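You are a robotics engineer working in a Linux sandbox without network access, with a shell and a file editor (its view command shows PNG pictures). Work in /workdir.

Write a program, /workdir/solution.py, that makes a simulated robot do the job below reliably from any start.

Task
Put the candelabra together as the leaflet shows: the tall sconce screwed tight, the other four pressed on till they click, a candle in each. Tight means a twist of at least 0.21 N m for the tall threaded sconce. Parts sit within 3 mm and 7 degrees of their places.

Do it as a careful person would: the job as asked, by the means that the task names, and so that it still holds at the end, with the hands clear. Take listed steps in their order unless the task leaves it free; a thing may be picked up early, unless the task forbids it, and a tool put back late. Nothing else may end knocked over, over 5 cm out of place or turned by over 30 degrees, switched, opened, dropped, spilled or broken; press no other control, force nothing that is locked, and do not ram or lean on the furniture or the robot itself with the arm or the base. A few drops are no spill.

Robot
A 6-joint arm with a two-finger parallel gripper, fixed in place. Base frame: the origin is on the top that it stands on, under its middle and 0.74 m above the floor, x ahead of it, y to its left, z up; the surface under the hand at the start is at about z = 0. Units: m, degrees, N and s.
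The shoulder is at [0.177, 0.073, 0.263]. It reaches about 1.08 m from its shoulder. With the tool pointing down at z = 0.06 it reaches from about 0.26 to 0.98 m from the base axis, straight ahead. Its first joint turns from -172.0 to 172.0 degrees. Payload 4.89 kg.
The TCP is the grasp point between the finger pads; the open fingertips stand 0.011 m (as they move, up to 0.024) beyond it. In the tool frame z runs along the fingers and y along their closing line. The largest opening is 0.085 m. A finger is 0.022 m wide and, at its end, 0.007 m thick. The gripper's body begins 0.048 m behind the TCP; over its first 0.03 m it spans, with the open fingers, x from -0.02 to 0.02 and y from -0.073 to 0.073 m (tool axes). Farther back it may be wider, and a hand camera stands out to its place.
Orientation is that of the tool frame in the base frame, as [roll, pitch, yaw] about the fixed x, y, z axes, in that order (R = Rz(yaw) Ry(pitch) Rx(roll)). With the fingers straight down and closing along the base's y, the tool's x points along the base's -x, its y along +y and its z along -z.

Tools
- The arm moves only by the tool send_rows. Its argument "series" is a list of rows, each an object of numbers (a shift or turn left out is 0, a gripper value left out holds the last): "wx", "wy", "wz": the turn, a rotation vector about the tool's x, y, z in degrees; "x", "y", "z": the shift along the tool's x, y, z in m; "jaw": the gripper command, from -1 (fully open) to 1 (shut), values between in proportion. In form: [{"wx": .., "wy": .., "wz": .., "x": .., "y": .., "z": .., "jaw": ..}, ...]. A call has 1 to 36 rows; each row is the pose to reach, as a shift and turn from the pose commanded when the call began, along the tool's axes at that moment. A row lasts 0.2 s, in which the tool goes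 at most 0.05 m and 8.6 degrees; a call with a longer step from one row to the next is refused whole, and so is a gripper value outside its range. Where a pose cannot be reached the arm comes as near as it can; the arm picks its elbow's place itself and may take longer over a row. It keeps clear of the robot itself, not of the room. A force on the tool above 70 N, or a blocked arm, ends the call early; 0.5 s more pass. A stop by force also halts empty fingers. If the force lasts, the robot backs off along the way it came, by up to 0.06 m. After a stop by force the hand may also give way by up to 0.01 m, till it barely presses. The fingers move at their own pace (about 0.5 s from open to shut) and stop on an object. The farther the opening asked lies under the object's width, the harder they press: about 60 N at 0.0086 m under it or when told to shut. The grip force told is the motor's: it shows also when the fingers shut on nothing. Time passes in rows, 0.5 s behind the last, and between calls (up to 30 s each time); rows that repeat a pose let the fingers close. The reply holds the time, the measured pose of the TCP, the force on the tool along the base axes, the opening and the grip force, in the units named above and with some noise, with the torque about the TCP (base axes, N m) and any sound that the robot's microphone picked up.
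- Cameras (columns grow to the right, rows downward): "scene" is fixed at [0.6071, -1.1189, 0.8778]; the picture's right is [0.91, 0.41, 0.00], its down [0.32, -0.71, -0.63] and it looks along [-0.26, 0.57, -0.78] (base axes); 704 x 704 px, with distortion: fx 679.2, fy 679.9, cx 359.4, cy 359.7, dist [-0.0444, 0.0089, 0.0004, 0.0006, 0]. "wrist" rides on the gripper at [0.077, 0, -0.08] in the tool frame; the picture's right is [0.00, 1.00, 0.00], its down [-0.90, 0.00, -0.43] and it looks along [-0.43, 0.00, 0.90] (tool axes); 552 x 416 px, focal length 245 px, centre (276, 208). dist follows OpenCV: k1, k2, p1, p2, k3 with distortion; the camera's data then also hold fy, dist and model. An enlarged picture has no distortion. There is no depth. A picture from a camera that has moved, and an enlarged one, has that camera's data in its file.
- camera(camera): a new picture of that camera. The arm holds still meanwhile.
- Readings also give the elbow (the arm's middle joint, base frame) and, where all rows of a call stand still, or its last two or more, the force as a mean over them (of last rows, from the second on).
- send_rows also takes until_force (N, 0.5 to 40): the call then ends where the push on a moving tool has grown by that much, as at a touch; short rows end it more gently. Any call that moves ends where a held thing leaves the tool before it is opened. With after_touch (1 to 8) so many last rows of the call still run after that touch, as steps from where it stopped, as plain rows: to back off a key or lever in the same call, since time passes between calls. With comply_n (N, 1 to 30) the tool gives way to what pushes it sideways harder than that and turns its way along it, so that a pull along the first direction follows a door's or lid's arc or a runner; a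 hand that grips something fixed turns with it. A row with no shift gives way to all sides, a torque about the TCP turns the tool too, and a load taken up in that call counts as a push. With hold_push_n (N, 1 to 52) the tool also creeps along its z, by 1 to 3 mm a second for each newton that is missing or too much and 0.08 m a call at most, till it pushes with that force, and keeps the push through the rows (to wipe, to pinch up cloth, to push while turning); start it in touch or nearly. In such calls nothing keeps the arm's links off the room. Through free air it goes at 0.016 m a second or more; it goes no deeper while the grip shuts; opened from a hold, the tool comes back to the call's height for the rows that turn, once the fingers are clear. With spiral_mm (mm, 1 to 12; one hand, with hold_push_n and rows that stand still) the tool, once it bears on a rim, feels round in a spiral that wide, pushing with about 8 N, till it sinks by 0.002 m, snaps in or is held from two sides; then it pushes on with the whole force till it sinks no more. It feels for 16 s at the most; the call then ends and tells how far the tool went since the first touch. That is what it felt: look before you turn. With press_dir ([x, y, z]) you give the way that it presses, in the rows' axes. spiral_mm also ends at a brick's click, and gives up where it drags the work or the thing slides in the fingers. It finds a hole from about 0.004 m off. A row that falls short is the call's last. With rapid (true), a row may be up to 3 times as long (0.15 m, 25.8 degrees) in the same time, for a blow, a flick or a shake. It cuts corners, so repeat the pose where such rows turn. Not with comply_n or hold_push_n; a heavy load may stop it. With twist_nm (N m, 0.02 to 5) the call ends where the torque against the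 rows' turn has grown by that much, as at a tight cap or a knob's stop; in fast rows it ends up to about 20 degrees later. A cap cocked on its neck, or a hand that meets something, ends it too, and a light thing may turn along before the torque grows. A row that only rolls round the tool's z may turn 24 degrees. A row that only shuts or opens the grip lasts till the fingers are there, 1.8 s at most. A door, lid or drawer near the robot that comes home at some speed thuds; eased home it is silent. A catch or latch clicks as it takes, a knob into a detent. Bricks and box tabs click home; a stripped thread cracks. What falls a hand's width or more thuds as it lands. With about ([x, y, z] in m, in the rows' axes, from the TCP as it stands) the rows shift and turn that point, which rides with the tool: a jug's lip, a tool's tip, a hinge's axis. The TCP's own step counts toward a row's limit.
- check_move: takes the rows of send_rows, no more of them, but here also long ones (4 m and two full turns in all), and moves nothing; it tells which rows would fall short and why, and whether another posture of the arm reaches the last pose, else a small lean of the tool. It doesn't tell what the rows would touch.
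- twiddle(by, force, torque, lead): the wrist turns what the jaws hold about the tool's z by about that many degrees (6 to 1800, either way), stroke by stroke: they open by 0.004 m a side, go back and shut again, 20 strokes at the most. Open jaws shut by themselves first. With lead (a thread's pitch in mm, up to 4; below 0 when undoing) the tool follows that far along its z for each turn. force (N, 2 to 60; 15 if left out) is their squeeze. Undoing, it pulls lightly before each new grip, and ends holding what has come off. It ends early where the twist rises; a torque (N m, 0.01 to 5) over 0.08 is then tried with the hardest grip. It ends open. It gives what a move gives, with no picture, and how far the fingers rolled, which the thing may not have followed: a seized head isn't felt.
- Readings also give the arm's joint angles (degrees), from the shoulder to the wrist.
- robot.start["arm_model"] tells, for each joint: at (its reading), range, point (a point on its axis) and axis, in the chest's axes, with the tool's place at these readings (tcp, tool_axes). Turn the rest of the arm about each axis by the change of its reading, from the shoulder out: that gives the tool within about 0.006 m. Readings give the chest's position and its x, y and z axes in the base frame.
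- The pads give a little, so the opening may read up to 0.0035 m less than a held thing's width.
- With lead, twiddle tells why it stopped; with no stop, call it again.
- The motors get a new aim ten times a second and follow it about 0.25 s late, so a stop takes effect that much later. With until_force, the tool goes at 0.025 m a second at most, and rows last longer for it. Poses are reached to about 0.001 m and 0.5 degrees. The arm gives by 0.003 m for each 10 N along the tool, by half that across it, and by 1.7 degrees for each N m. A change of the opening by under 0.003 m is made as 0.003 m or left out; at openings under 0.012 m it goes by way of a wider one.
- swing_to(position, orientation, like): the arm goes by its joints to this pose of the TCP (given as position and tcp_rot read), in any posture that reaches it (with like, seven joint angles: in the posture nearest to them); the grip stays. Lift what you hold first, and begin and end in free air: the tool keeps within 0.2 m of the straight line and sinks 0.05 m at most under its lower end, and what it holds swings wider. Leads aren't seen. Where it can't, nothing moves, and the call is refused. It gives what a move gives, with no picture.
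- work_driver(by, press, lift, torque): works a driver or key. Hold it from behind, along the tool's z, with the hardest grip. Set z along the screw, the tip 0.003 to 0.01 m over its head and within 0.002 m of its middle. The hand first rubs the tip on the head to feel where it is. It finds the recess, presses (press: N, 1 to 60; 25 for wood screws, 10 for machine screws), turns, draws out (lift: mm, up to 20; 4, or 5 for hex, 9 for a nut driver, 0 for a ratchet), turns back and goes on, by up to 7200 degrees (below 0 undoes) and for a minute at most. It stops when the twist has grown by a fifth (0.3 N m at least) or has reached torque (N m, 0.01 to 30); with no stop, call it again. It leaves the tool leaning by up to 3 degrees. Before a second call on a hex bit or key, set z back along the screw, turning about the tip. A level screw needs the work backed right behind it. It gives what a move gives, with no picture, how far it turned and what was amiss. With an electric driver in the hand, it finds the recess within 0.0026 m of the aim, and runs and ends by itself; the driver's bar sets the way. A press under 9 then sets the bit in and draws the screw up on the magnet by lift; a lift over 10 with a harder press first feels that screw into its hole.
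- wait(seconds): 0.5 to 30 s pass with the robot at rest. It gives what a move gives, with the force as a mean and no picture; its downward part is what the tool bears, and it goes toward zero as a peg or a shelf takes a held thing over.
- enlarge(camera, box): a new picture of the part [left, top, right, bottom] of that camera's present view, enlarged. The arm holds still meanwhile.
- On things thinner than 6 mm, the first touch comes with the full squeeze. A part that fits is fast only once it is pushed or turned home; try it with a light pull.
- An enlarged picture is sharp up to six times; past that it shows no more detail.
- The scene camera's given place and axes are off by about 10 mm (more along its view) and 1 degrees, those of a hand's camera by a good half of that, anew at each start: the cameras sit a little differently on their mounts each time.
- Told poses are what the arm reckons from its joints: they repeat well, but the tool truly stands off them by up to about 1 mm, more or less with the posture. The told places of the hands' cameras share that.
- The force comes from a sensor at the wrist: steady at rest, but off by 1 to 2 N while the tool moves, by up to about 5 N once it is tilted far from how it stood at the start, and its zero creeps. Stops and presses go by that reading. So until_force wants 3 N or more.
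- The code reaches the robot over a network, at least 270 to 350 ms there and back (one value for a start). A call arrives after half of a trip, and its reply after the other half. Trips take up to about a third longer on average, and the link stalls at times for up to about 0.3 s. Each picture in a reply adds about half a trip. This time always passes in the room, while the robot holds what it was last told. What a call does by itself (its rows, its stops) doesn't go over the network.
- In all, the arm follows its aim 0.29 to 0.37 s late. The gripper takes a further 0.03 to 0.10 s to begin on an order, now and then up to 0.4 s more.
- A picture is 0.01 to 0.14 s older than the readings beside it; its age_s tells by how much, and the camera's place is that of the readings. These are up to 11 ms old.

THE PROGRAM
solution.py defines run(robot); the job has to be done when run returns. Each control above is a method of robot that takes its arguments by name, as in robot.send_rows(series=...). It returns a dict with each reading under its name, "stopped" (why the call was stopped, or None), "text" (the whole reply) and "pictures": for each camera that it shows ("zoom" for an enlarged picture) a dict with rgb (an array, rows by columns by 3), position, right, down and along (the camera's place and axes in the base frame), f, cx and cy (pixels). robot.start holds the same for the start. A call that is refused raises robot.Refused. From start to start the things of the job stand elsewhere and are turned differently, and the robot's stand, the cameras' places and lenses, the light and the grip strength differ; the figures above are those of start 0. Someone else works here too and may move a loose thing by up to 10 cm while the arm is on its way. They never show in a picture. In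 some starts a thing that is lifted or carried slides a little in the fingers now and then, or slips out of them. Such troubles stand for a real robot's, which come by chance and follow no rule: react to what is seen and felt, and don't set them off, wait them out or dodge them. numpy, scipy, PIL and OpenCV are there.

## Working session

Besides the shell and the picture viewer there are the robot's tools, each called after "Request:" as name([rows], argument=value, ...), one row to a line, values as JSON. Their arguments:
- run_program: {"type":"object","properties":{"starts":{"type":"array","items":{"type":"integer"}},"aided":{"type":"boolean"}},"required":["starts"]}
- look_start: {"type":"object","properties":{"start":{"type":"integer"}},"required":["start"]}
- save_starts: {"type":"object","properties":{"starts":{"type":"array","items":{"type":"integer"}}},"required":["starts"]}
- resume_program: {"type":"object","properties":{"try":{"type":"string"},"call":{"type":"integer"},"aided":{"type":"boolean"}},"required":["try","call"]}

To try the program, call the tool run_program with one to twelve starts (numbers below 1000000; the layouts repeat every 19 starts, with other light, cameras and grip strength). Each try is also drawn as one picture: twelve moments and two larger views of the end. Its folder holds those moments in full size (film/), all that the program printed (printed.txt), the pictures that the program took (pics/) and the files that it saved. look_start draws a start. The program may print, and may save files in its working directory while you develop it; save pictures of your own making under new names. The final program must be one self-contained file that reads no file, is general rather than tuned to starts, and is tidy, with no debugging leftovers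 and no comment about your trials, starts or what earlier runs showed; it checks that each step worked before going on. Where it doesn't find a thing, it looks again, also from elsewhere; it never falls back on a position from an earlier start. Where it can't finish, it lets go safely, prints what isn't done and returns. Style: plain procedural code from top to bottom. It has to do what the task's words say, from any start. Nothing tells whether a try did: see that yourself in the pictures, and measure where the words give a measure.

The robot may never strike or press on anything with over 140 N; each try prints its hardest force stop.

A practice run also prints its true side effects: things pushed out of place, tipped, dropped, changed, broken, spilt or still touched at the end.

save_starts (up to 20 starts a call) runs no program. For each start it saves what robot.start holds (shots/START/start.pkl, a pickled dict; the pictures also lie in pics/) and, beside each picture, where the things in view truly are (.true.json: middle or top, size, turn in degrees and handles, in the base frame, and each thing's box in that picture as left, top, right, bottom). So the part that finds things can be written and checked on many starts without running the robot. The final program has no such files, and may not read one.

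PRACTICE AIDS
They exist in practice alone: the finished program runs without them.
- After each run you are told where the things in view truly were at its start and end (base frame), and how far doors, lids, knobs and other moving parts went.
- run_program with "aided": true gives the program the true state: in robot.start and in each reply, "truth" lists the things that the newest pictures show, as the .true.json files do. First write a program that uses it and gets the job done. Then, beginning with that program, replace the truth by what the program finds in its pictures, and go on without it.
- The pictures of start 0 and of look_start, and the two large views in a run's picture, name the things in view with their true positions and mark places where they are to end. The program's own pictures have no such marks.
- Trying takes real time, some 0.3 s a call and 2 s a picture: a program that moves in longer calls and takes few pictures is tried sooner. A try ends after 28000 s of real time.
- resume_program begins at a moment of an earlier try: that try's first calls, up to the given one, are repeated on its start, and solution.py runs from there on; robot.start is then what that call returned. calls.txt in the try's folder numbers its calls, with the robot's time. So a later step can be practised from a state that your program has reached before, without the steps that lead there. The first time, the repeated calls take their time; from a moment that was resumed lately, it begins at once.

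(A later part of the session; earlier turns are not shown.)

```bash
cd /workdir && cat src/e_find.py src/f_survey.py
```

```text
# ---------------------------------------------------------------- finding

FELT = np.array([120.0, 136.0, 153.0])


def colour_masks(job, view):
    """Which pixels show which material, once the picture is balanced on the felt."""
    rgb = view.smooth * job.balance
    red, yellow = np.moveaxis(-np.diff(np.log(rgb + 4)), 2, 0)
    grey, light = (np.abs(red - 0.045) < 0.1) & (np.abs(yellow - 0.055) < 0.115), rgb.max(2) > 140
    brass = (red > -0.06) & (yellow > 1.5 * red + 0.22)
    wax = (red > 0.55) & (yellow < red - 0.3)
    timber = ~brass & ~wax & (yellow > 0.2) & (yellow > 0.9 * red)
    felt, oak = (red < -0.055) & (yellow < -0.04), timber & (red > 0.275)
    return {'felt': felt, 'iron': grey & ~light, 'paper': grey & light, 'brass': brass, 'wax': wax, 'oak': oak,
            'bare': felt | timber & ~oak}


def cast(eye, points, height):
    """Where the lines from the eye through the points meet a level plane."""
    rays = points - eye
    return eye + rays * (height - eye[2]) / np.minimum(rays[..., 2:], -1e-6)


def paint(shape, outlines):
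    canvas = np.zeros(shape, np.uint8)
    for pixels in outlines:
        cv2.fillConvexPoly(canvas, cv2.convexHull(np.int32(8 * np.clip(pixels, -20000, 20000))), 1, cv2.LINE_8, 3)
    return canvas


def silhouette(job, view, thing, skipped=0):
    camera = view.told @ job.mount
    bands = [apply(thing.T, band) for band in thing.kind.mesh.bands[skipped:]]
    return paint(view.rgb.shape[:2], [project(view, camera, band) for band in bands
                                      if ((band - camera[:3, 3]) @ camera[:3, 2] > 0.01).any()])


def covered(job, view, colour, besides=None):
    """The pixels taken up by the hand and the known things, save flats on which this colour stands out."""
    flats = {BOARD: 3 if colour in ('oak', 'brass') else 6, FOOT: 0 if colour == 'iron' else 4}
    return np.max([silhouette(job, view, thing, flats.get(thing.kind, 0))
                   for thing in [view.hand, *job.things] if thing is not besides], 0)


def top_under(job, points):
    """The height of the table, the felt or the rack under the points."""
    height = np.zeros(points.shape[:-1])
    for board in things_of(job, BOARD):
        local = (points - board.T[:3, 3]) @ board.T[:3, :3]
        for solid in BOARD.solids[:2]:
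            height = np.where((np.abs(local - solid[:3]) < solid[3:6])[..., :2].all(-1), solid[2] + solid[5], height)
    return height


def rest_poses(kind, tilt, headings):
    """Poses of a kind at rest on a level top, its middle over the origin."""
    T = turn('y', tilt) @ pose(-kind.mesh.middle)
    return turn('z', headings) @ shift(z=-apply(T, kind.mesh.corners)[:, 2].min()) @ T


def guesses(job, view, kind, evidence, near):
    """For each way to rest, the pose near a point's line of sight whose outline best takes in the evidence.

    Poses that have a heading come twice, since the outline may be much the same turned end for end.
    """
    camera = view.told @ job.mount
    eye, mesh = camera[:3, 3], kind.mesh
    cell = max(1.2 * MM, mesh.radius / 50)
    half = int(1.5 * mesh.radius / cell) + 4
    wide = half + int(mesh.radius / cell)
    x, y = np.meshgrid(*[np.arange(-wide, wide + 1) * cell] * 2)
    best = []
    for tilt in kind.rests:
        step = 360 if mesh.round and tilt % 180 == 0 else min(15, np.degrees(0.012 / mesh.radius))
        headings = np.arange(0, 360, step)
        rests = rest_poses(kind, tilt, headings)
        rise = apply(rests[0], mesh.middle)[0, 2]
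        centre = cast(eye, near, rise + top_under(job, cast(eye, near, rise)))
        pixels = project(view, camera, centre + np.dstack([x, y, 0 * x])).astype(np.float32)
        chart = cv2.remap(evidence, pixels, None, cv2.INTER_LINEAR)
        found = []
        for T in pose(centre - rise * UP) @ rests:
            shadows = [(cast(eye, apply(T, band), centre[2]) - centre)[:, :2] / cell + half for band in mesh.bands]
            inside = paint((2 * half + 1,) * 2, shadows)
            around = cv2.dilate(inside, np.ones((7, 7), np.uint8)) - inside
            scores = (cv2.matchTemplate(chart, np.float32(inside / inside.sum()), cv2.TM_CCORR)
                      - cv2.matchTemplate(np.maximum(chart, 0), np.float32(around / around.sum()), cv2.TM_CCORR))
            _, score, _, cells = cv2.minMaxLoc(scores)
            moved = centre + np.r_[(np.array(cells) + half - wide) * cell, 0]
            moved = cast(eye, moved, rise + top_under(job, moved))
            found.append(Record(kind=kind, T=pose(moved - centre) @ T, score=score))
        scores = np.array([guess.score for guess in found])
        about = np.cos(np.radians(headings - headings[scores.argmax()])) < 0
        best += [found[k] for k in {scores.argmax(), np.where(about, scores, scores - 9).argmax()}]
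    return best


def identify(job, views, masks, kinds, near, unknown, others):
    """The thing of one of these kinds that best explains the views near a point, or None."""
    evidence = np.select([unknown > 0, masks[kinds[0].colour], masks['bare']], [0, 1, -1]).astype(np.float32)
    found = [guess for kind in kinds for guess in guesses(job, views[-1], kind, evidence, near)]
    top, fits = max(guess.score for guess in found), []
    for guess in found:
        if guess.score > max(0.3, top - 0.2):
            size = max(1, guess.kind.mesh.radius / 0.08)
            doubt = (4 * size, 3, 6, 8) if guess.kind in PARTS else (30, 1, 0.1, 3)
            fits.append(fit(job, guess, views, doubt, size * np.array([3, 1.5, 0.8, 0.5]), others))
            fits[-1].score = guess.score
    best = max(fits, key=lambda found: found.match + found.score, default=None)
    return best if best and best.match > 0.42 else None


def in_work_area(job, point):
    return norm((point - SHOULDER)[:2]) < 1.25 and all(norm((point - board.T[:3, 3])[:2]) < 0.75
                                                       for board in things_of(job, BOARD))


def discover(job, view, masks, kinds):
    """Add the things of these kinds, all of one colour, that the view shows anew; tell where it only glimpses some."""
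    camera, colour = view.told @ job.mount, kinds[0].colour
    per_metre = view.f * -camera[2, 2] / camera[2, 3]
    margin = cv2.getStructuringElement(cv2.MORPH_ELLIPSE, (2 * int(0.003 * per_metre) + 3,) * 2)
    unknown = cv2.dilate(covered(job, view, colour), margin)
    left = np.uint8(masks[colour]) & (1 - unknown)
    blobs, glimpses = cv2.connectedComponents(left)[1], []
    cut = np.isin(blobs, np.r_[blobs[0], blobs[-1], blobs[:, 0], blobs[:, -1]])
    for _ in range(12):
        _, depth, _, seed = cv2.minMaxLoc(cv2.distanceTransform(np.pad(left, 1), cv2.DIST_L2, 3)[1:-1, 1:-1])
        if depth < 0.003 * per_metre:
            break
        near = apply(camera, np.r_[(seed - view.centre) / view.f, 1])[0]
        found = in_work_area(job, cast(camera[:3, 3], near, 0)) and identify(job, [view], masks, kinds, near, unknown, job.things)
        if found:
            unknown |= cv2.dilate(silhouette(job, view, found), margin)
            whole = not cut[seed[::-1]] or found.kind is BOARD or norm(middle_of(found) - view.target) < 0.07
            if not whole or found.sight < 0.55:
                glimpses.append(middle_of(found))
            elif all(norm(middle_of(thing) - middle_of(found)) > 0.018 for thing in job.things if thing.kind in kinds):
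                add_thing(job, found.kind, found.T)
        left &= 1 - unknown
        cv2.circle(left, seed, int(2 * depth + 0.01 * per_metre), 0, -1)
    return glimpses


def refresh(job, view):
    """Bring the model up to date with a view: drop the loose parts that are gone and add the new ones."""
    masks = colour_masks(job, view)
    shapes = {thing: silhouette(job, view, thing) for thing in [view.hand, *job.things] if thing.kind is not BOARD}
    layers = np.sum(list(shapes.values()), 0)
    for part in loose_parts(job):
        shown = (shapes[part] > 0) & (layers == 1)
        in_view = in_picture(view, project(view, view.told @ job.mount, middle_of(part)), 15)[0]
        if in_view and shown.sum() > 0.5 * shapes[part].sum() and (
                masks['bare'][shown].mean() > max(0.5, 2 * masks[part.kind.colour][shown].mean())):
            job.things.remove(part)
    return [glimpse for colour in ('iron', 'wax', 'brass', 'oak')
            for glimpse in discover(job, view, masks, [kind for kind in PARTS if kind.colour == colour])]


def study(job, views):
    """Bring the model up to date with views, and with a further one of each thing that they only glimpse."""
    for glimpse in [glimpse for view in views if view for glimpse in refresh(job, view)]:
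        if all(norm(middle_of(thing) - glimpse) > thing.kind.mesh.radius for thing in job.things if thing.kind in PARTS):
            view = look_at(job, glimpse, 0.2, 0.5)
            if view:
                refresh(job, view)


def look_around(job, aim):
    study(job, [look_at(job, aim, 0.2, 0.5)])


def close_views(job, target, radius, tilt_choices, distance=None):
    views = []
    for tilts in tilt_choices:
        view = look_at(job, target, radius, distance, views, tilts)
        views += [view] if view else []
    return views


def locate(job, part):
    """Measure a loose part from close by, and tell whether it is there; it may prove to be of another kind."""
    kind, target = part.kind, middle_of(part)
    views = close_views(job, target, kind.mesh.radius + 0.012, [ANY_TILT] * 2)
    if not views:
        return False
    view, others = views[-1], obstacles(job, part)
    found = identify(job, views, colour_masks(job, view), [other for other in PARTS if other.colour == kind.colour],
                     target, covered(job, view, kind.colour, part), others)
    fits = [fit(job, part, views, (4, 3, 6, 8), (3, 1.5, 0.8, 0.5), others)] + [found] * bool(found)
    for guess in list(fits) if max(found.match for found in fits) < 0.75 else ():
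        middle, level = middle_of(guess), levelled(guess.T)[:3, 1]
        ray = (view.told[:3, 3] - middle) / norm(view.told[:3, 3] - middle)
        for nearer, tipped in zip(*grid([-0.006, 0.004, 0.014], np.radians([-15, 0, 15]))):
            nudged = pose(middle + nearer * ray, tipped * level) @ pose(-middle) @ guess.T
            fits.append(fit(job, Record(kind=guess.kind, T=nudged), views, (6, 6, 10, 10), (3, 1.5, 0.8, 0.5), others))
    best = max(fits, key=lambda found: found.match)
    note(job, 'locate', best, views, len(fits))  # dev
    if best.match < 0.55 or best.sight < 0.4:
        return False
    part.kind, part.T = best.kind, best.T
    if tilt_of(part.T) < 2.5:
        part.T = squared(part.T @ pose(kind.mesh.middle), pose(), 1) @ pose(-kind.mesh.middle)
    corners = apply(part.T, part.kind.mesh.corners)
    gap = (corners[:, 2] - top_under(job, corners)).min()
    if abs(gap) < 4 * MM:
        part.T = shift(z=-gap) @ part.T
        part.T = fit(job, part, views, (2, 0.01, 0.01, 2), (1.5, 0.8, 0.5), others).T
    for double in loose_parts(job):
        if double is not part and distance_to([part], middle_of(double)[None])[0] < 1 * MM:
            job.things.remove(double)
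    note(job, 'rested', Record(kind=part.kind, T=part.T, match=0, sight=0), views[:1], round(gap / MM, 1))  # dev
    return True


def tile_aims(job, along=(-0.33, 0, 0.33), across=(0.03, -0.24)):
    """Points on and beside the board, row by row, from which all of it is seen."""
    rows = [[(x, y, 0) for x in along[::(-1) ** k]] for k, y in enumerate(across)]
    return list(apply(things_of(job, BOARD)[0].T, np.concatenate(rows)))


def find_part(job, kind):
    """A loose part of this kind, freshly measured; where none is known, look about and then farther out."""
    aims, checked = tile_aims(job) + tile_aims(job, (-0.55, -0.18, 0.18, 0.55), (-0.42, -0.1, 0.2)), []
    for _ in range(40):
        while job.lost_at:
            look_around(job, job.lost_at.pop())
        options = [part for part in loose_parts(job) if part.kind.colour == kind.colour and part not in checked]
        if options:
            part = min(options, key=lambda part: (
                part.kind is not kind, sum(norm(middle_of(part) - spot) < 0.03 for spot in job.tried_at),
                norm(middle_of(part) - (job.foot.T if job.foot else tool_pose(job))[:3, 3])))
            checked.append(part)
            job.tried_at.append(middle_of(part))
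            if not locate(job, part):
                forget(job, part)
            elif part.kind is kind:
                return part
        elif aims:
            look_around(job, aims.pop(0))
    raise RuntimeError(f'no {kind.name} was found')


def measure_foot(job):
    """Measure the foot from all round and, while it is bare, with it the way the camera sits on the hand."""
    foot = job.foot
    arms = [thing for thing in job.things if thing.parent is foot and not thing.kind.mesh.round]
    views = close_views(job, apply(foot.T, 0.04 * UP)[0], 0.095, [(0,)] * 4 + [(-25, 25)] * (0 if arms else 4), 0.25)
    for scales in ((5, 3, 2, 1.2, 0.7), (0.7, 0.5, 0.3)):
        found = fit(job, foot, views, (10, 10, 5, 0.01), scales, mount_doubt=1e-9 if arms else 0.005)
        if len(views) < 3 or found.match < 0.4:
            return False
        job.mount = found.mount
        set_pose(job, foot, found.T)
        square = arms[0] if arms else Record(kind=POST, T=foot.T)
        best = max((fit(job, Record(kind=square.kind, T=square.T @ turn('z', heading)), views, (0.3, 0.3, 0.1, 8),
                        (2, 1, 0.5, 0.3), []) for heading in np.arange(-45, 45, 7.5)), key=lambda seen: seen.match)
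        set_pose(job, foot, foot.T @ turn('z', np.degrees(rotvec_of(inverse(square.T) @ best.T)[2])))
    if tilt_of(foot.T) < 1.5:
        set_pose(job, foot, squared(foot.T @ shift(z=0.06), pose(), 1) @ shift(z=-0.06))
    note(job, 'foot', Record(kind=FOOT, T=foot.T, match=found.match, sight=best.match), views, job.mount[:3, 3] / MM)  # dev
    return True


def follow_foot(job):
    """Measure the foot again, after finding it anew if it has been moved."""
    foot = job.foot
    for _ in range(3):
        view = look_at(job, middle_of(foot), 0.2, 0.5)
        found = view and identify(job, [view], colour_masks(job, view), [FOOT], middle_of(foot),
                                  silhouette(job, view, view.hand), [])
        if found:
            set_pose(job, foot, pose(middle_of(found) - middle_of(foot)) @ foot.T)
        if measure_foot(job):
            return
    raise RuntimeError('the foot is not where it was')


# ---------------------------------------------------------------- the first look round

CELL, CHART_REACH = 0.01, 1.2
CHART = np.dstack([*np.meshgrid(*[np.arange(-CHART_REACH, CHART_REACH, CELL)] * 2), np.zeros((240, 240))])


def board_aims(job):
    """Where to look for the board: where the scene camera shows the most felt, then all round."""
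    scene = job.robot.start['pictures']['scene']
    felt = colour_masks(job, Record(smooth=cv2.GaussianBlur(scene['rgb'].astype(np.float32), (0, 0), 2)))['felt']
    count, _, stats, middles = cv2.connectedComponentsWithStats(np.uint8(felt))
    aims = list(apply(turn('z', np.array([0, -50, 50, -100, 100])), np.array([0.55, 0, 0]))[:, 0])
    if count > 1:
        x, y = (middles[1 + stats[1:, cv2.CC_STAT_AREA].argmax()] - [scene['cx'], scene['cy']]) / scene['f']
        ahead = scene['position'] + x * scene['right'] + y * scene['down'] + scene['along']
        aims.insert(0, cast(scene['position'], ahead, 0))
    return aims


def mask_at(job, view, mask, points):
    """A mask's values where the points appear, and whether they are in the picture and clear of the hand."""
    pixels = project(view, view.told @ job.mount, points)
    x, y = np.moveaxis(np.clip(np.rint(pixels), 0, np.array(mask.shape[::-1]) - 1).astype(int), -1, 0)
    return mask[y, x], in_picture(view, pixels) & (silhouette(job, view, view.hand)[y, x] == 0)


def leaflet_pose(job, board, views):
    """The place behind the board at which the leaflet's panel best covers the paper in the views."""
    x, y, heading = grid(np.arange(-0.25, 0.251, 0.01), np.arange(0.1, 0.301, 0.01), np.arange(-15, 16, 3))
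    poses = board.T @ shift(x, y) @ turn('z', heading) @ turn('x', -LEAFLET.lean)
    across, up = grid([-1.05, -0.95, -0.5, 0, 0.5, 0.95, 1.05], [-0.04, 0.04, 0.3, 0.5, 0.7, 0.96, 1.04])
    points = apply(poses, np.c_[across, 0 * up, up] * LEAFLET.mesh.corners.max(0))
    inside, score = (np.abs(across) < 1) & (np.abs(up - 0.5) < 0.5), 0
    for view in views:
        paper = cv2.morphologyEx(np.uint8(colour_masks(job, view)['paper']), cv2.MORPH_CLOSE, np.ones((9, 9)))
        paper, seen = mask_at(job, view, cv2.blur(np.float32(paper), (5, 5)), points)
        score += (seen * (paper - 0.3)) @ np.where(inside, 1, -1)
    return fit(job, Record(kind=LEAFLET, T=poses[score.argmax()]), views, (10, 0.5, 0.2, 2), (8, 4, 2, 1), []).T


def chart_table(job, board, views):
    """For each cell of the chart, how far it is to where the table is not seen to go on."""
    votes = 0
    for view in views:
        masks = colour_masks(job, view)
        parts = cv2.dilate(np.max([silhouette(job, view, thing) for thing in [board, *loose_parts(job)]], 0), np.ones((7, 7)))
        top, seen = mask_at(job, view, masks['bare'] | masks['oak'] | (parts > 0), CHART)
        votes += seen * np.where(top, 1.0, -0.5)
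    table = cv2.morphologyEx(np.uint8(votes > 0), cv2.MORPH_CLOSE, np.ones((5, 5)))
    return CELL * cv2.distanceTransform(table & (beyond_felt(board, CHART) < 0.26), cv2.DIST_L2, 5)


def beyond_felt(board, points):
    """How far points lie outside the felt's outline; negative inside."""
    return (np.abs((points - board.T[:3, 3]) @ board.T[:3, :2]) - BOARD.solids[0][3:5]).max(-1)


def survey(job):
    """Find the board, the leaflet and the parts from above, and chart the table."""
    start = tool_pose(job)
    follow(job, straight_leg(start, drawn_in(shift(z=max(0.42 - start[2, 3], 0)) @ start)))
    for aim in board_aims(job):
        overview = look_at(job, aim, 0.6, 0.75)
        if overview:
            discover(job, overview, colour_masks(job, overview), [BOARD])
        if things_of(job, BOARD):
            break
    else:
        raise RuntimeError('the felt board was not found')
    board = things_of(job, BOARD)[0]
    felt = colour_masks(job, overview)['felt'] & (silhouette(job, overview, board) > 0)
    job.balance = FELT / np.median(overview.smooth[felt], 0)
    leaflet = add_thing(job, LEAFLET, leaflet_pose(job, board, [overview]))
    tiles = [view for view in (look_at(job, aim, 0.2, 0.5) for aim in tile_aims(job)) if view]
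    found = fit(job, board, [overview, *tiles], (30, 0.3, 0.05, 3), (15, 10, 6, 3, 2, 1), mount_doubt=0.008)
    board.T, job.mount = found.T, found.mount
    leaflet.T = leaflet_pose(job, board, [overview, *tiles])
    for hole in BOARD.holes:
        add_thing(job, CANDLE, board.T @ pose(hole))
    study(job, tiles)
    job.table_room = chart_table(job, board, [overview, *tiles])
    note(job, 'survey', found, [overview, *tiles], [(t.kind.name, (middle_of(t) / MM).round().tolist(), round(tilt_of(t.T))) for t in job.things])  # dev
```

```bash
cd /workdir && cat src/g_plan.py
```

```text
# ---------------------------------------------------------------- choosing grips and places

PLAY = 8 * MM
APPROACH = 0.075
HOVER = 0.06
MOST_TILT = 62


@cache
def grips_for(kind, hold):
    """Tool poses in a part's frame that grip it by this hold, with a cost for each."""
    width, low, high = MM * np.array(hold[:3])
    offsets = MM * np.array([0, -7, 7, -14, 14] if kind.mesh.round else [0, -25, 25, -50, 50, -75, 75])
    offset, lean, depth = grid(offsets, np.arange(-180, 180, 7.5), (1, 0.6, 0.2))
    aside, along = (offset, 0) if kind.mesh.round else (0, offset)
    pad = turn('y', 180 + lean) @ shift(aside, 0, depth * ((high - low) / 2 - 1.5 * MM))
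    T = shift(along, 0, (low + high) / 2) @ turn('x', hold[3]) @ pad @ shift(z=-fingertip(width))
    way_in = shift(z=1) @ T[:, None] @ shift(z=-np.linspace(0, 0.03, 4))
    gap = distance_to([Record(kind=kind, T=shift(z=1))], apply(way_in, hand_points(width + PLAY)[0])).min((1, 2))
    sound = (gap > 0.5 * MM) & (np.abs(aside * np.cos(np.radians(lean))) < 7.5 * MM) & ((np.abs(aside) < 8 * MM) | (hold[3] == 0))
    cost = np.abs(along) / 0.025 + np.abs(aside) / 0.005 + np.abs(lean) / 90 + 1.5 * (1 - depth)
    return Record(T=T[sound], width=width, central=offset[sound] == 0, cost=cost[sound])


def room_for_hand(things, poses, width, rise, margin):
    """Which tool poses leave room for the hand: there, straight above and on the way out along the fingers."""
    good = np.ones(len(poses), bool)
    moves = [(0, 0), *[(0, back) for back in (APPROACH, 0.05, 0.03, 0.012)], *[(up, 0) for up in np.linspace(rise, 0.012, 4)]]
    for up, back in moves:
        at = shift(z=up) @ poses[good] @ shift(z=-back)
        good[good] = in_reach(joints_for(at)) & (clearance(things, at, width) > (margin if up or back else 0.8 * MM))
    return good


def make_places(poses, cost=0.0, rise=0.03, final=False, onward=None):
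    """Poses for a part, with the room it needs above them and the tool poses that must be able to take it on."""
    return Record(poses=poses, cost=cost, rise=rise, final=final, onward=onward)


def best_place(job, part, places, grip, width):
    """The best of the places for a part held by this grip, or None."""
    poses, others = places.poses @ grip, obstacles(job, part)
    q, near = joints_for(poses), joints_for(tool_pose(job))
    cost = places.cost + 0.2 * np.abs(q - near) @ JOINT_WEIGHTS
    if places.final:
        entry = places.poses[0, :3, 3] + part.kind.depth * MM * UP
        cost += blocked_sight(job, shift(z=places.rise) @ poses, entry, 0.02) + (part.kind is TALL_SCONCE) * q[:, 5]
    usable = np.flatnonzero(in_reach(q) & (tilt_of(poses) > 180 - MOST_TILT))
    order = usable[np.argsort(cost[usable])][:96]
    for margin in (5 * MM, 1 * MM):
        for batch in np.array_split(order, len(order) // 12 + 1):
            for k in batch[room_for_hand(others, poses[batch], width + PLAY, places.rise, margin)]:
                if places.onward is None or room_for_hand(others, places.onward[k], width + PLAY, 0.03, -0.01).any():
                    return places.poses[k]
    return None


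def plan_grip(job, part, places):
    """The best way to take a part so that the hand can also leave it at one of the places, or None."""
    kind, others = part.kind, obstacles(job, part)
    frames = (levelled(part.T) if kind.symmetry < 90 else part.T) @ turn('z', np.arange(0, 360, kind.symmetry))
    if not len(places.poses):
        return None
    for hold in kind.holds[:1] if places.final else kind.holds:
        grips, leads_on = grips_for(kind, hold), {}
        spins, ids = grid(range(len(frames)), range(len(grips.T)))
        poses = frames[spins] @ grips.T[ids]
        q, tilt = joints_for(poses), 180 - tilt_of(poses)
        end_tilt = 180 - tilt_of(places.poses[[0, -1], None] @ grips.T).max(0)[ids]
        cost = (grips.cost[ids] + (tilt / 40) ** 2 + (end_tilt / 40) ** 2 + 4 * np.abs(poses[:, 2, 1])
                + 0.2 * np.abs(q - joints_for(tool_pose(job))) @ JOINT_WEIGHTS)
        usable = in_reach(q) & (np.maximum(tilt, end_tilt) < MOST_TILT)
        if places.final:
            usable &= grips.central[ids] & (end_tilt < (48 if kind is CANDLE else 5))
        order = np.flatnonzero(usable)[np.argsort(cost[usable])]
        for play, margin in ((PLAY, 5 * MM), (PLAY, 1 * MM), (PLAY / 2, 1 * MM)):
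            for batch in np.array_split(order, len(order) // 24 + 1):
                for k in batch[room_for_hand(others, poses[batch], grips.width + play, 0.03, margin)]:
                    if ids[k] not in leads_on:
                        leads_on[ids[k]] = best_place(job, part, places, grips.T[ids[k]], grips.width) is not None
                    if leads_on[ids[k]]:
                        return Record(frame=frames[spins[k]], grip=grips.T[ids[k]], width=grips.width, play=play)
    return None


def look_up(chart, points):
    cells = np.clip(np.rint((points + CHART_REACH) / CELL).astype(int), 0, len(chart) - 1)
    return chart[cells[..., 1], cells[..., 0]]


def chart_gaps(things):
    """For each cell of the chart, how far it is to the nearest of the things, seen from above."""
    outlines = [(apply(thing.T, solid_points(solid, 0.03))[:, :2] + CHART_REACH) / CELL
                for thing in things for solid in thing.kind.solids[thing.kind is BOARD:]]
    return CELL * cv2.distanceTransform(1 - paint(CHART.shape[:2], outlines), cv2.DIST_L2, 5)


def table_spots(job, room):
    """Poses spread over the table and the felt, this far from the table's edge at least."""
    spots = CHART[::2, ::2][job.table_room[::2, ::2] > room]
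    return pose(spots + top_under(job, spots)[:, None] * UP)


def lies_flat(job, points):
    """Whether sets of points are wholly over the felt or wholly beside it."""
    beyond = beyond_felt(things_of(job, BOARD)[0], points)
    return (beyond.max(-1) < -3 * MM) | (beyond.min(-1) > 4 * MM)


def awkwardness(points):
    """A cost for points too near to the arm or too far from it for easy work."""
    return 10 * np.maximum(np.abs(norm((points - SHOULDER)[..., :2]) - 0.6) - 0.12, 0)


def rest_places(job, part, tilt):
    """Free flat places where a part can be set down at this tilt, clear of where the candelabra will be."""
    kind = part.kind
    poses = (table_spots(job, 0.1)[::2, None] @ rest_poses(kind, tilt, np.arange(0, 360, 15))).reshape(-1, 4, 4)
    corners = kind.mesh.corners
    points = apply(poses, corners[::len(corners) // 16 | 1] if kind.mesh.round else load_points(kind)[::7])
    gap = look_up(chart_gaps(obstacles(job, part)), points).min(1)
    if job.foot:
        gap = np.minimum(gap, norm((points - job.foot.T[:3, 3])[..., :2]).min(1) - 0.135)
    spot = poses[:, :3, 3]
    cost = 50 * np.maximum(0.1 - gap, 0) + awkwardness(spot) + norm(spot - middle_of(part)) + 0.2 * (top_under(job, spot) == 0)
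    usable = lies_flat(job, points) & (gap > 0.03) & (look_up(job.table_room, points).min(1) > 0.05)
    if not tilt:
        return make_places(poses[usable], cost[usable])
    onward = poses[:, None] @ pose(kind.mesh.middle) @ turn('y', 225 - tilt) @ shift(z=-0.02) @ turn('z', np.array([0, 180]))
    usable = np.tile(np.flatnonzero(usable & in_reach(joints_for(onward), 3).any(1)), 2)
    either_way = turn('z', np.repeat([0, 180], len(usable) // 2))
    return make_places(poses[usable] @ either_way, cost[usable], onward=onward[usable])


def seat_pose(seat):
    return seat.on.part.T @ seat.offset


def seat_places(seat):
    poses = seat_pose(seat) @ turn('z', np.arange(0, 360, seat.kind.symmetry))
    return make_places(poses, rise=seat.kind.depth * MM + HOVER, final=True)


def foot_place(job):
    """Where the foot should stand, its x along the long arm, and whether that is where it stands now.

    It has to stand flat to take the pressing, with every sconce in reach and the other things clear of
    the arms.
    """
    foot, gaps = job.foot, chart_gaps(obstacles(job, job.foot))
    poses = np.concatenate([foot.T @ turn('z', np.array([0, 90])),
                            (table_spots(job, 0.16)[:, None] @ turn('z', np.arange(0, 180, 15))).reshape(-1, 4, 4)])
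    stays, spot = np.arange(len(poses)) < 2, poses[:, :3, 3]
    sconces = apply(poses, MM * np.array([(0, 0, 0), (LONG_ARM.pin, 0, 0), (-LONG_ARM.pin, 0, 0),
                                          (0, SHORT_ARM.pin, 0), (0, -SHORT_ARM.pin, 0)]))
    gap = (look_up(gaps, sconces) - [0.075, 0.023, 0.023, 0.023, 0.023]).min(1)
    way = look_up(gaps, np.linspace(foot.T[:3, 3], spot, 12)).min(0)
    cost = (60 * np.maximum(0.09 - gap, 0) + awkwardness(sconces).max(1) + 4 * norm(spot - foot.T[:3, 3])
            + 4 * (way < min(0.085, look_up(gaps, foot.T[:3, 3]) - 0.005)) + (spot[:, 2] > foot.T[2, 3] + 6 * MM) - 3 * stays)
    rim = spot[:, None] + apply(turn('z', np.arange(0, 360, 15)), np.array([0.075, 0, 0]))[:, 0]
    usable = np.flatnonzero(lies_flat(job, rim) & (tilt_of(poses) < 1.5) & (gap > 0.025))
    upright = turn('z', np.arange(0, 360, 60)) @ turn('y', 180)
    for k in usable[np.argsort(cost[usable])][:200]:
        if all(room_for_hand(obstacles(job, foot), pose(sconce + 0.11 * UP) @ upright, 0.04, 0.2, 0.01).any()
               for sconce in sconces[k]):
            return poses[k], stays[k]
    raise RuntimeError('there is no room for the candelabra')
```

```bash
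cd /workdir && cat src/h_steps.py src/z_dev.py; cat tmp/mk.sh tmp/ed.py
```

```text
# ---------------------------------------------------------------- handling parts

def second_look(job, thing, doubt, scales=(1.5, 0.8, 0.5, 0.3), target=None, radius=None):
    """Fit a thing to a new picture taken from where the hand is."""
    view = photograph(job, middle_of(thing) if target is None else target, radius or thing.kind.mesh.radius + 0.012)
    seen = fit(job, thing, [view], doubt, scales)
    note(job, 'second', seen, [view], ((middle_of(seen) - middle_of(thing)) / MM).round(1))  # dev
    return seen


def grip_part(job, part, plan):
    """Close the fingers on a part, after a last look to see that it is still there."""
    name, part.T = part.kind.name, plan.frame
    set_fingers(job, plan.width + plan.play)
    go_to(job, part.T @ plan.grip @ shift(z=-APPROACH))
    seen = second_look(job, part, (1, 0.1, 0.3, 0.5))
    if seen.match < 0.45 or norm(middle_of(seen) - middle_of(part)) > 4 * MM:
        raise RuntimeError(f'the {name} is not where it was')
    goal = seen.T @ plan.grip
    settle_at(job, goal @ shift(z=-APPROACH))
    if feel_to(job, goal, 6) and norm((tool_pose(job) - goal)[:3, 3]) > 2 * MM:
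        raise RuntimeError(f'the fingers met something on the way to the {name}')
    settle_at(job, goal)
    set_fingers(job, 0)
    if not -3.5 * MM < job.reading['width'] - plan.width < 2 * MM:
        raise RuntimeError(f'the fingers did not close on the {name} as they should')
    job.held, job.held_width = part, plan.width
    job.grasp = pose((inverse(tool_pose(job)) @ goal)[:3, 3] * [1, 0, 1]) @ inverse(plan.grip)


def lift(job):
    """Raise the held part by feel, as far as there is room."""
    start = tool_pose(job)
    goals = shift(z=np.array([0.075, 0.05, 0.03])) @ start
    clear = clearance(obstacles(job), goals, job.held_width, held_points(job)) > 2 * MM
    if feel_to(job, goals[np.argmax(clear) if clear.any() else -1], 9):
        raise RuntimeError(f'the {job.held.kind.name} does not come free')


def let_go(job):
    """Open the fingers a little and draw them back."""
    width = job.held_width if job.held else job.reading['width']
    job.held = None
    set_fingers(job, width + PLAY)
    feel_to(job, drawn_in(tool_pose(job) @ shift(z=-APPROACH)), 10)


def measure_grasp(job):
    """See how the held part sits in the fingers, in which it may have slid."""
    part = job.held
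    view = photograph(job, middle_of(part), part.kind.mesh.radius + 0.015)
    held = fit(job, part, [view], (0.4, 1.5, 0.4, 0.4), (1, 0.5, 0.3))
    slid = fit(job, part, [view], (4, 6, 8, 2), (5, 3, 1.5, 0.8, 0.5, 0.3))
    seen = slid if slid.match > held.match + 0.15 else held
    note(job, 'grasp', seen, [view], '%.2f %.2f %s' % (held.match, slid.match, (middle_of(seen) - middle_of(part)) / MM))  # dev
    part.T, job.grasp = seen.T, inverse(tool_pose(job)) @ seen.T


def set_down(job):
    """Stand the held part on a free flat spot, as nearly upright as the hand can."""
    part = job.held
    for tilt in part.kind.rests:
        place = best_place(job, part, rest_places(job, part, tilt), inverse(job.grasp), job.held_width)
        if place is not None:
            goal = place @ inverse(job.grasp)
            go_to(job, shift(z=0.03) @ goal)
            if not feel_to(job, shift(z=-0.012) @ goal, 4):
                raise RuntimeError(f'there is nothing under the {part.kind.name}')
            if (tool_pose(job) - goal)[2, 3] > 0.02:
                raise RuntimeError(f'something is in the way of the {part.kind.name}')
            part.T = pose((tool_pose(job) - goal)[:3, 3] * [1, 1, 0]) @ place
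            return let_go(job)
    raise RuntimeError(f'there is no place to put the {part.kind.name} down')


def move_to_better_rest(job, part):
    """Move a part that cannot be gripped for fitting to a free spot, turning it towards upright.

    Where it cannot be gripped at all, the nearest of the parts that hem it in is moved instead.
    """
    away = {other: norm((middle_of(other) - middle_of(part))[:2]) for other in loose_parts(job)}
    for other in sorted(away, key=away.get):
        if other is part or away[other] < 0.15 and locate(job, other):
            for tilt in other.kind.rests:
                plan = plan_grip(job, other, rest_places(job, other, tilt))
                if plan:
                    grip_part(job, other, plan)
                    lift(job)
                    return set_down(job)
    raise RuntimeError(f'the {part.kind.name} cannot be gripped where it lies')


def move_foot(job, place):
    """Carry the foot just clear of the table, so that it only slides if the grip is too weak for it."""
    foot = job.foot
    places = make_places(place @ turn('z', np.arange(0, 360, 90)))
    plan = plan_grip(job, foot, places)
    if not plan:
        raise RuntimeError('the foot cannot be gripped where it stands')
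    grip_part(job, foot, plan)
    start, goal = tool_pose(job), best_place(job, foot, places, plan.grip, plan.width) @ plan.grip
    height = max(start[2, 3], goal[2, 3]) + 0.022
    first, last = (shift(z=height - T[2, 3]) @ T for T in (start, goal))
    feel_to(job, first, 40)
    if leg_is_clear(obstacles(job), straight_leg(first, last), plan.width, held_points(job), True):
        feel_to(job, last, 30)
    else:
        travel(job, last)
    feel_to(job, shift(z=goal[2, 3] - 0.012 - tool_pose(job)[2, 3]) @ tool_pose(job), 12)
    let_go(job)


# ---------------------------------------------------------------- the steps of the leaflet

def stand_foot(job):
    """See to it that the foot stands flat with room round it."""
    if not job.foot:
        job.foot = find_part(job, FOOT)
        if not measure_foot(job):
            follow_foot(job)
    for _ in range(4):
        place, stays = foot_place(job)
        note(job, 'place', Record(kind=FOOT, T=place, match=0, sight=0), [], stays)  # dev
        if stays:
            job.foot.T = place
            return job.foot
        move_foot(job, place)
        if not measure_foot(job):
            follow_foot(job)
    raise RuntimeError('the foot does not stand well')


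def misfit(seat, part):
    """How far a part is from its seat: sideways, in height and in angle."""
    offset = inverse(seat_pose(seat)) @ part.T
    heading = 0 if part.kind.mesh.round else np.degrees(np.arcsin(min(abs(offset[1, 0]), 1)))
    return norm(offset[:2, 3]), offset[2, 3], max(tilt_of(offset), heading)


def bring_over(job, seat):
    """Carry the held part to just above its seat, and line it up there by sight."""
    part, parent, depth = job.held, seat.on.part, seat.kind.depth * MM
    place = best_place(job, part, seat_places(seat), inverse(job.grasp), job.held_width)
    if place is None:
        raise RuntimeError(f'the seat of the {part.kind.name} is out of reach')
    offset = inverse(parent.T) @ place
    go_to(job, shift(z=depth + HOVER) @ place @ inverse(job.grasp))
    target, radius = (None, None) if parent.kind.mesh.round else (place[:3, 3], 0.045)
    seen = second_look(job, parent, (1.2, 0.3, 0.2, 0.5 if parent.kind.mesh.round else 2), (2.5, 1.5, 0.8, 0.5, 0.3), target, radius)
    if seen.match < 0.4:
        raise RuntimeError(f'the {parent.kind.name} is not where it was')
    set_pose(job, parent, seen.T)
    measure_grasp(job)
    home = parent.T @ offset @ inverse(job.grasp)
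    settle_at(job, shift(z=depth + HOVER) @ home)
    if not feel_to(job, shift(z=depth + 8 * MM) @ home, 4):
        settle_at(job, shift(z=depth + 8 * MM) @ home)


def lower_onto(job, seat):
    """Lower the held part until it bears on its seat, feeling round for the hole where it catches."""
    part = job.held
    for attempt in range(5):
        if not feel_to(job, shift(z=-misfit(seat, part)[1] - 6 * MM) @ tool_pose(job), 4):
            break
        bear_down(job, 8, hold_push_n=5, comply_n=2)
        sideways, height, _ = misfit(seat, part)
        note(job, 'lower', Record(kind=part.kind, T=part.T, match=0, sight=0), [], np.array(misfit(seat, part)) / [MM, MM, 1])  # dev
        if sideways > 8 * MM:
            break
        if height < part.kind.slack * MM:
            return
        bear_down(job, 4, hold_push_n=8, spiral_mm=3 + attempt // 2)
    raise RuntimeError(f'the {part.kind.name} does not go onto its seat')


def press_on(job):
    """Press the held sconce ever harder until it clicks; if no click is heard, try it with a light pull."""
    for force in (16, 24, 30, 36, 42, 48, 52):
        bear_down(job, 12, hold_push_n=force, comply_n=3)
        if job.clicked:
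            break
    bear_down(job, 12, hold_push_n=1, comply_n=2)
    if not job.clicked and not feel_to(job, shift(z=5 * MM) @ job.aim, 3):
        raise RuntimeError('the drip sconce does not click on')


def screw_on(job, seat, grip):
    """Run the sconce down from the start of its thread, turning it from right above, and tighten it."""
    part, job.held = job.held, None
    set_fingers(job, job.held_width + PLAY)
    settle_at(job, squared(part.T, seat_pose(seat), UP) @ grip)
    for _ in range(9):
        if take_reading(job, job.robot.twiddle(by=360, force=30, torque=0.42, lead=1.25))['stopped']:
            break
    set_fingers(job, 0)
    part.T = tool_pose(job) @ inverse(grip)
    if not any(send(job, job.aim @ turn('z', np.arange(0.5, 15, 0.5)), twist_nm=0.4)['stopped'] for _ in range(2)):
        raise RuntimeError('the tall sconce does not come tight')


def sits_in(seat, part):
    sideways, height, angle = misfit(seat, part)
    return part.kind is seat.kind and sideways < 3.5 * MM and abs(height) < 3 * MM and angle < 6


def is_seated(job, seat, part):
    """Whether a look from the hand's place, or failing that a closer one, shows the part in its seat."""
    seen = second_look(job, part, (1.2, 1.5, 1.5, 2))
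    note(job, 'seated', Record(kind=part.kind, T=seen.T, match=0, sight=0), [], np.array(misfit(seat, seen)) / [MM, MM, 1])  # dev
    if seen.match > 0.5 and sits_in(seat, seen):
        part.T = seen.T
        return True
    return locate(job, part) and sits_in(seat, part)


def fit_part(job, seat):
    """Fetch a part for this seat, put it there and make it fast."""
    for _ in range(10):
        part = find_part(job, seat.kind)
        plan = plan_grip(job, part, seat_places(seat))
        if plan:
            break
        move_to_better_rest(job, part)
    else:
        raise RuntimeError(f'the {seat.kind.name} cannot be gripped for fitting')
    sideways, height, angle = misfit(seat, part)
    grip_part(job, part, plan)
    job.clicked = False
    if sideways > 3 * MM or height > seat.kind.slack * MM or angle > 6:
        lift(job)
        bring_over(job, seat)
    lower_onto(job, seat)
    if part.kind is DRIP_SCONCE:
        press_on(job)
    if part.kind is TALL_SCONCE:
        screw_on(job, seat, plan.grip)
    let_go(job)
    part.T = squared(part.T, seat_pose(seat), [1, 1, 0])
    if not is_seated(job, seat, part):
        raise RuntimeError(f'the {seat.kind.name} does not sit right')
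    part.T, part.parent = squared(part.T, seat_pose(seat), [1, 1, 0]), seat.on.part
    if part.kind is TALL_SCONCE:
        measure_foot(job)
    return part


def put_down_safely(job):
    """Get the hand empty and clear."""
    if job.held and job.held is not job.foot:
        if not feel_to(job, drawn_in(shift(z=0.075) @ tool_pose(job)), 9):
            look_around(job, tool_pose(job)[:3, 3] * [1, 1, 0])
            measure_grasp(job)
            return set_down(job)
    let_go(job)


def persist(job, step, *details):
    """Do a step; after a mishap empty the hand, look things over and try again."""
    for attempt in range(8):
        try:
            if attempt:
                job.lost_at.append(tool_pose(job)[:3, 3] * [1, 1, 0])
                put_down_safely(job)
                if job.foot:
                    follow_foot(job)
            return step(job, *details)
        except (RuntimeError, job.robot.Refused) as mishap:
            print(f'Trying again: {mishap}.')
    raise RuntimeError('too many mishaps')


def plan_seats():
    """The seats in the leaflet's order: which kind goes where on the part of which other seat."""
    def seat(kind, on, z, x=0, heading=0):
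        return Record(kind=kind, on=on, offset=shift(x * MM, 0, z * MM) @ turn('z', heading), part=None)

    foot = seat(FOOT, None, 0)
    long_arm, short_arm = seat(LONG_ARM, foot, 56), seat(SHORT_ARM, foot, 98, heading=90)
    tall = seat(TALL_SCONCE, foot, 108)
    drips = [seat(DRIP_SCONCE, arm, 10, side * arm.kind.pin) for arm in (short_arm, long_arm) for side in (1, -1)]
    candles = [seat(CANDLE, drip, 12) for drip in drips[::-1]] + [seat(CANDLE, tall, 21)]
    return [foot, long_arm, seat(BEAD, foot, 66), short_arm, tall, *drips, *candles]


def check_candles(job, seats):
    """Look at each candle once more, and mark its seat as empty if it is no longer in it."""
    for seat in seats:
        if seat.kind is CANDLE:
            look_at(job, middle_of(seat.part), 0.08)
            if not is_seated(job, seat, seat.part):
                seat.part.parent, seat.part = None, None


def run(robot):
    job = Record(robot=robot, reading=robot.start, things=[], foot=None, held=None, clicked=False,
                 mount=pose(), balance=1.0, told_offsets=[], lost_at=[], tried_at=[])
    job.aim = tool_pose(job)
    add_thing(job, STAND, pose())
    seats = plan_seats()
    resume(job, seats)  # dev
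    try:
        survey(job)
        for _ in range(3):
            for seat in seats:
                if not seat.part:
                    seat.part = persist(job, fit_part, seat) if seat.on else persist(job, stand_foot)
                    checkpoint(job, seats)  # dev
            persist(job, check_candles, seats)
            if all(seat.part for seat in seats):
                break
    except (RuntimeError, robot.Refused) as mishap:
        print(f'Giving up: {mishap}.')
    try:
        if job.held:
            put_down_safely(job)
        travel(job, drawn_in(shift(z=max(0.4 - tool_pose(job)[2, 3], 0)) @ tool_pose(job)))
    except (RuntimeError, robot.Refused) as mishap:
        print(f'The hand may not be clear: {mishap}.')
    missing = [seat.kind.name for seat in seats if not seat.part]
    print('Not fitted: ' + ', '.join(missing) + '.' if missing else 'The candelabra is put together.')
    finish(job, seats)  # dev


import pickle as _pickle, time as _time
np.set_printoptions(suppress=True, precision=1, linewidth=220)
DEV = Record(calls=0, last='', truth={}, notes=[], log=None, resumed=False)
_NAMES = {'iron candelabra foot': 'foot', 'long cross arm': 'long arm', 'short cross arm': 'short arm', 'short red candle': 'candle',
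          'oak spacer bead': 'bead', 'drip sconce': 'drip sconce', 'tall threaded sconce': 'tall sconce', 'blue felt board': 'board'}
_KINDS = {k.name: k for k in (*PARTS, BOARD, LEAFLET, STAND)}


def _log(text, show=False):
    if DEV.log is None:
        DEV.log = open('trace.txt', 'w')
    DEV.log.write(text + '\n'); DEV.log.flush()
    if show: print(text)


class _Spy:
    def __init__(self, robot):
        self._r = robot
    def __getattr__(self, name):
        value = getattr(self._r, name)
        if name in ('start', 'Refused'): return value
        def call(**kw):
            DEV.calls += 1
            r = value(**kw)
            t = r.get('truth')
            if t is not None: DEV.truth = t['things'] if isinstance(t, dict) else t
            if 'position' in r:
                o = {k: (np.round(v, 2).tolist() if k == 'press_dir' else v) for k, v in kw.items() if k != 'series'}
                rows = kw.get('series') or [{}]
                _log('%4d %6.1f %s n%d %s %s -> p%s r%s f%s t%s w%.1f g%.0f %s %s' % (
                    DEV.calls, r['time_s'], name[:4], len(rows), o or '', ('jaw%.2f' % rows[-1]['jaw']) if 'jaw' in rows[-1] else '', np.array(r['position']) / MM,
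                    np.array(r['tcp_rot']), np.array(r.get('mean force', r.get('ft_force'))), r['torque'], r['width'] / MM, r['grasp_force'],
                    r.get('heard', ''), (r['stopped'] or '')[:70]))
            return r
        return call


def trace(job, *a):
    pass


def note(job, tag, found, views, extra=''):
    c = apply(found.T, found.kind.mesh.middle)[0]
    ts = [t for t in DEV.truth if _NAMES.get(t['name']) == found.kind.name]
    err = ''
    if ts and views:
        t = min(ts, key=lambda t: norm(np.array(t['centre']) - c))
        err = ' err %s ttilt %s tyaw %s' % ((c - t['centre']) / MM, t['tilt'], t['yaw'])
    _log('# %d [%d] %.0fs %s %s at %s tilt %.1f yaw %.1f m%.2f s%.2f %s%s' % (len(DEV.notes), DEV.calls, job.reading['time_s'], tag, found.kind.name, c / MM, tilt_of(found.T),
         np.degrees(np.arctan2(found.T[1, 0], found.T[0, 0])), found.match, found.sight, extra, err))
    DEV.notes.append(dict(tag=tag, kind=found.kind.name, T=found.T, mount=job.mount, balance=job.balance, things=[(t.kind.name, t.T) for t in job.things],
                          held=job.things.index(job.held) if job.held else None, truth=DEV.truth, table=getattr(job, 'table_room', None) if tag == 'survey' else None,
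                          views=[dict(png=cv2.imencode('.png', v.rgb)[1], told=v.told, tool=v.hand.T, width=2 * (v.hand.kind.solids[0][1] - 3.7 * MM), f=v.f, centre=v.centre) for v in views]))


def checkpoint(job, seats):
    n = sum(bool(s.part) for s in seats)
    _log('## checkpoint %d after call %d, %.0f s, cpu %.0f' % (n, DEV.calls, job.reading['time_s'], _time.process_time()))
    ix = lambda t: job.things.index(t) if t in job.things else None
    _pickle.dump(dict(things=[(t.kind.name, t.T, ix(t.parent)) for t in job.things], seats=[ix(s.part) for s in seats], foot=ix(job.foot), calls=DEV.calls,
                      **{k: getattr(job, k) for k in ('mount', 'balance', 'told_offsets', 'lost_at', 'tried_at', 'table_room')}), open('check%d.pkl' % n, 'wb'))


def resume(job, seats):
    job.robot = _Spy(job.robot)
    if RESUME:
        d = _pickle.loads(RESUME)
        job.things = [Record(kind=_KINDS[k], T=np.array(T), parent=None) for k, T, _ in d['things']]
        for t, (_, _, p) in zip(job.things, d['things']): t.parent = None if p is None else job.things[p]
        for s, p in zip(seats, d['seats']): s.part = None if p is None else job.things[p]
        job.foot = job.things[d['foot']]; DEV.calls = d['calls']
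        for k in ('mount', 'balance', 'told_offsets', 'lost_at', 'tried_at', 'table_room'): setattr(job, k, d[k])
        globals()['survey'] = lambda job: None


def finish(job, seats):
    _pickle.dump(DEV.notes, open('notes.pkl', 'wb'))
    print('time %.0f calls %d cpu %.0f' % (job.reading['time_s'], DEV.calls, _time.process_time()))


_run = run
def run(robot):
    try:
        _run(robot)
    except Exception:
        _pickle.dump(DEV.notes, open('notes.pkl', 'wb'))
        raise

RESUME = None
cd /workdir; cat src/[a-z]_*.py > tmp/lib.py; cp tmp/lib.py solution.py
if [ -n "$1" ]; then python3 -c "
import sys; print('RESUME =', repr(open(sys.argv[1],'rb').read()))" $1 >> solution.py; fi
def edit(p,*pairs):
    p='/workdir/src/'+p; s=open(p).read()
    for a,b in pairs:
        assert s.count(a)==1,(p,a,s.count(a))
        s=s.replace(a,b)
    open(p,'w').write(s)
def between(p,a,b,new):
    p='/workdir/src/'+p; s=open(p).read(); i=s.index(a); j=s.index(b,i) if b else len(s)
    open(p,'w').write(s[:i]+new+s[j:])
```

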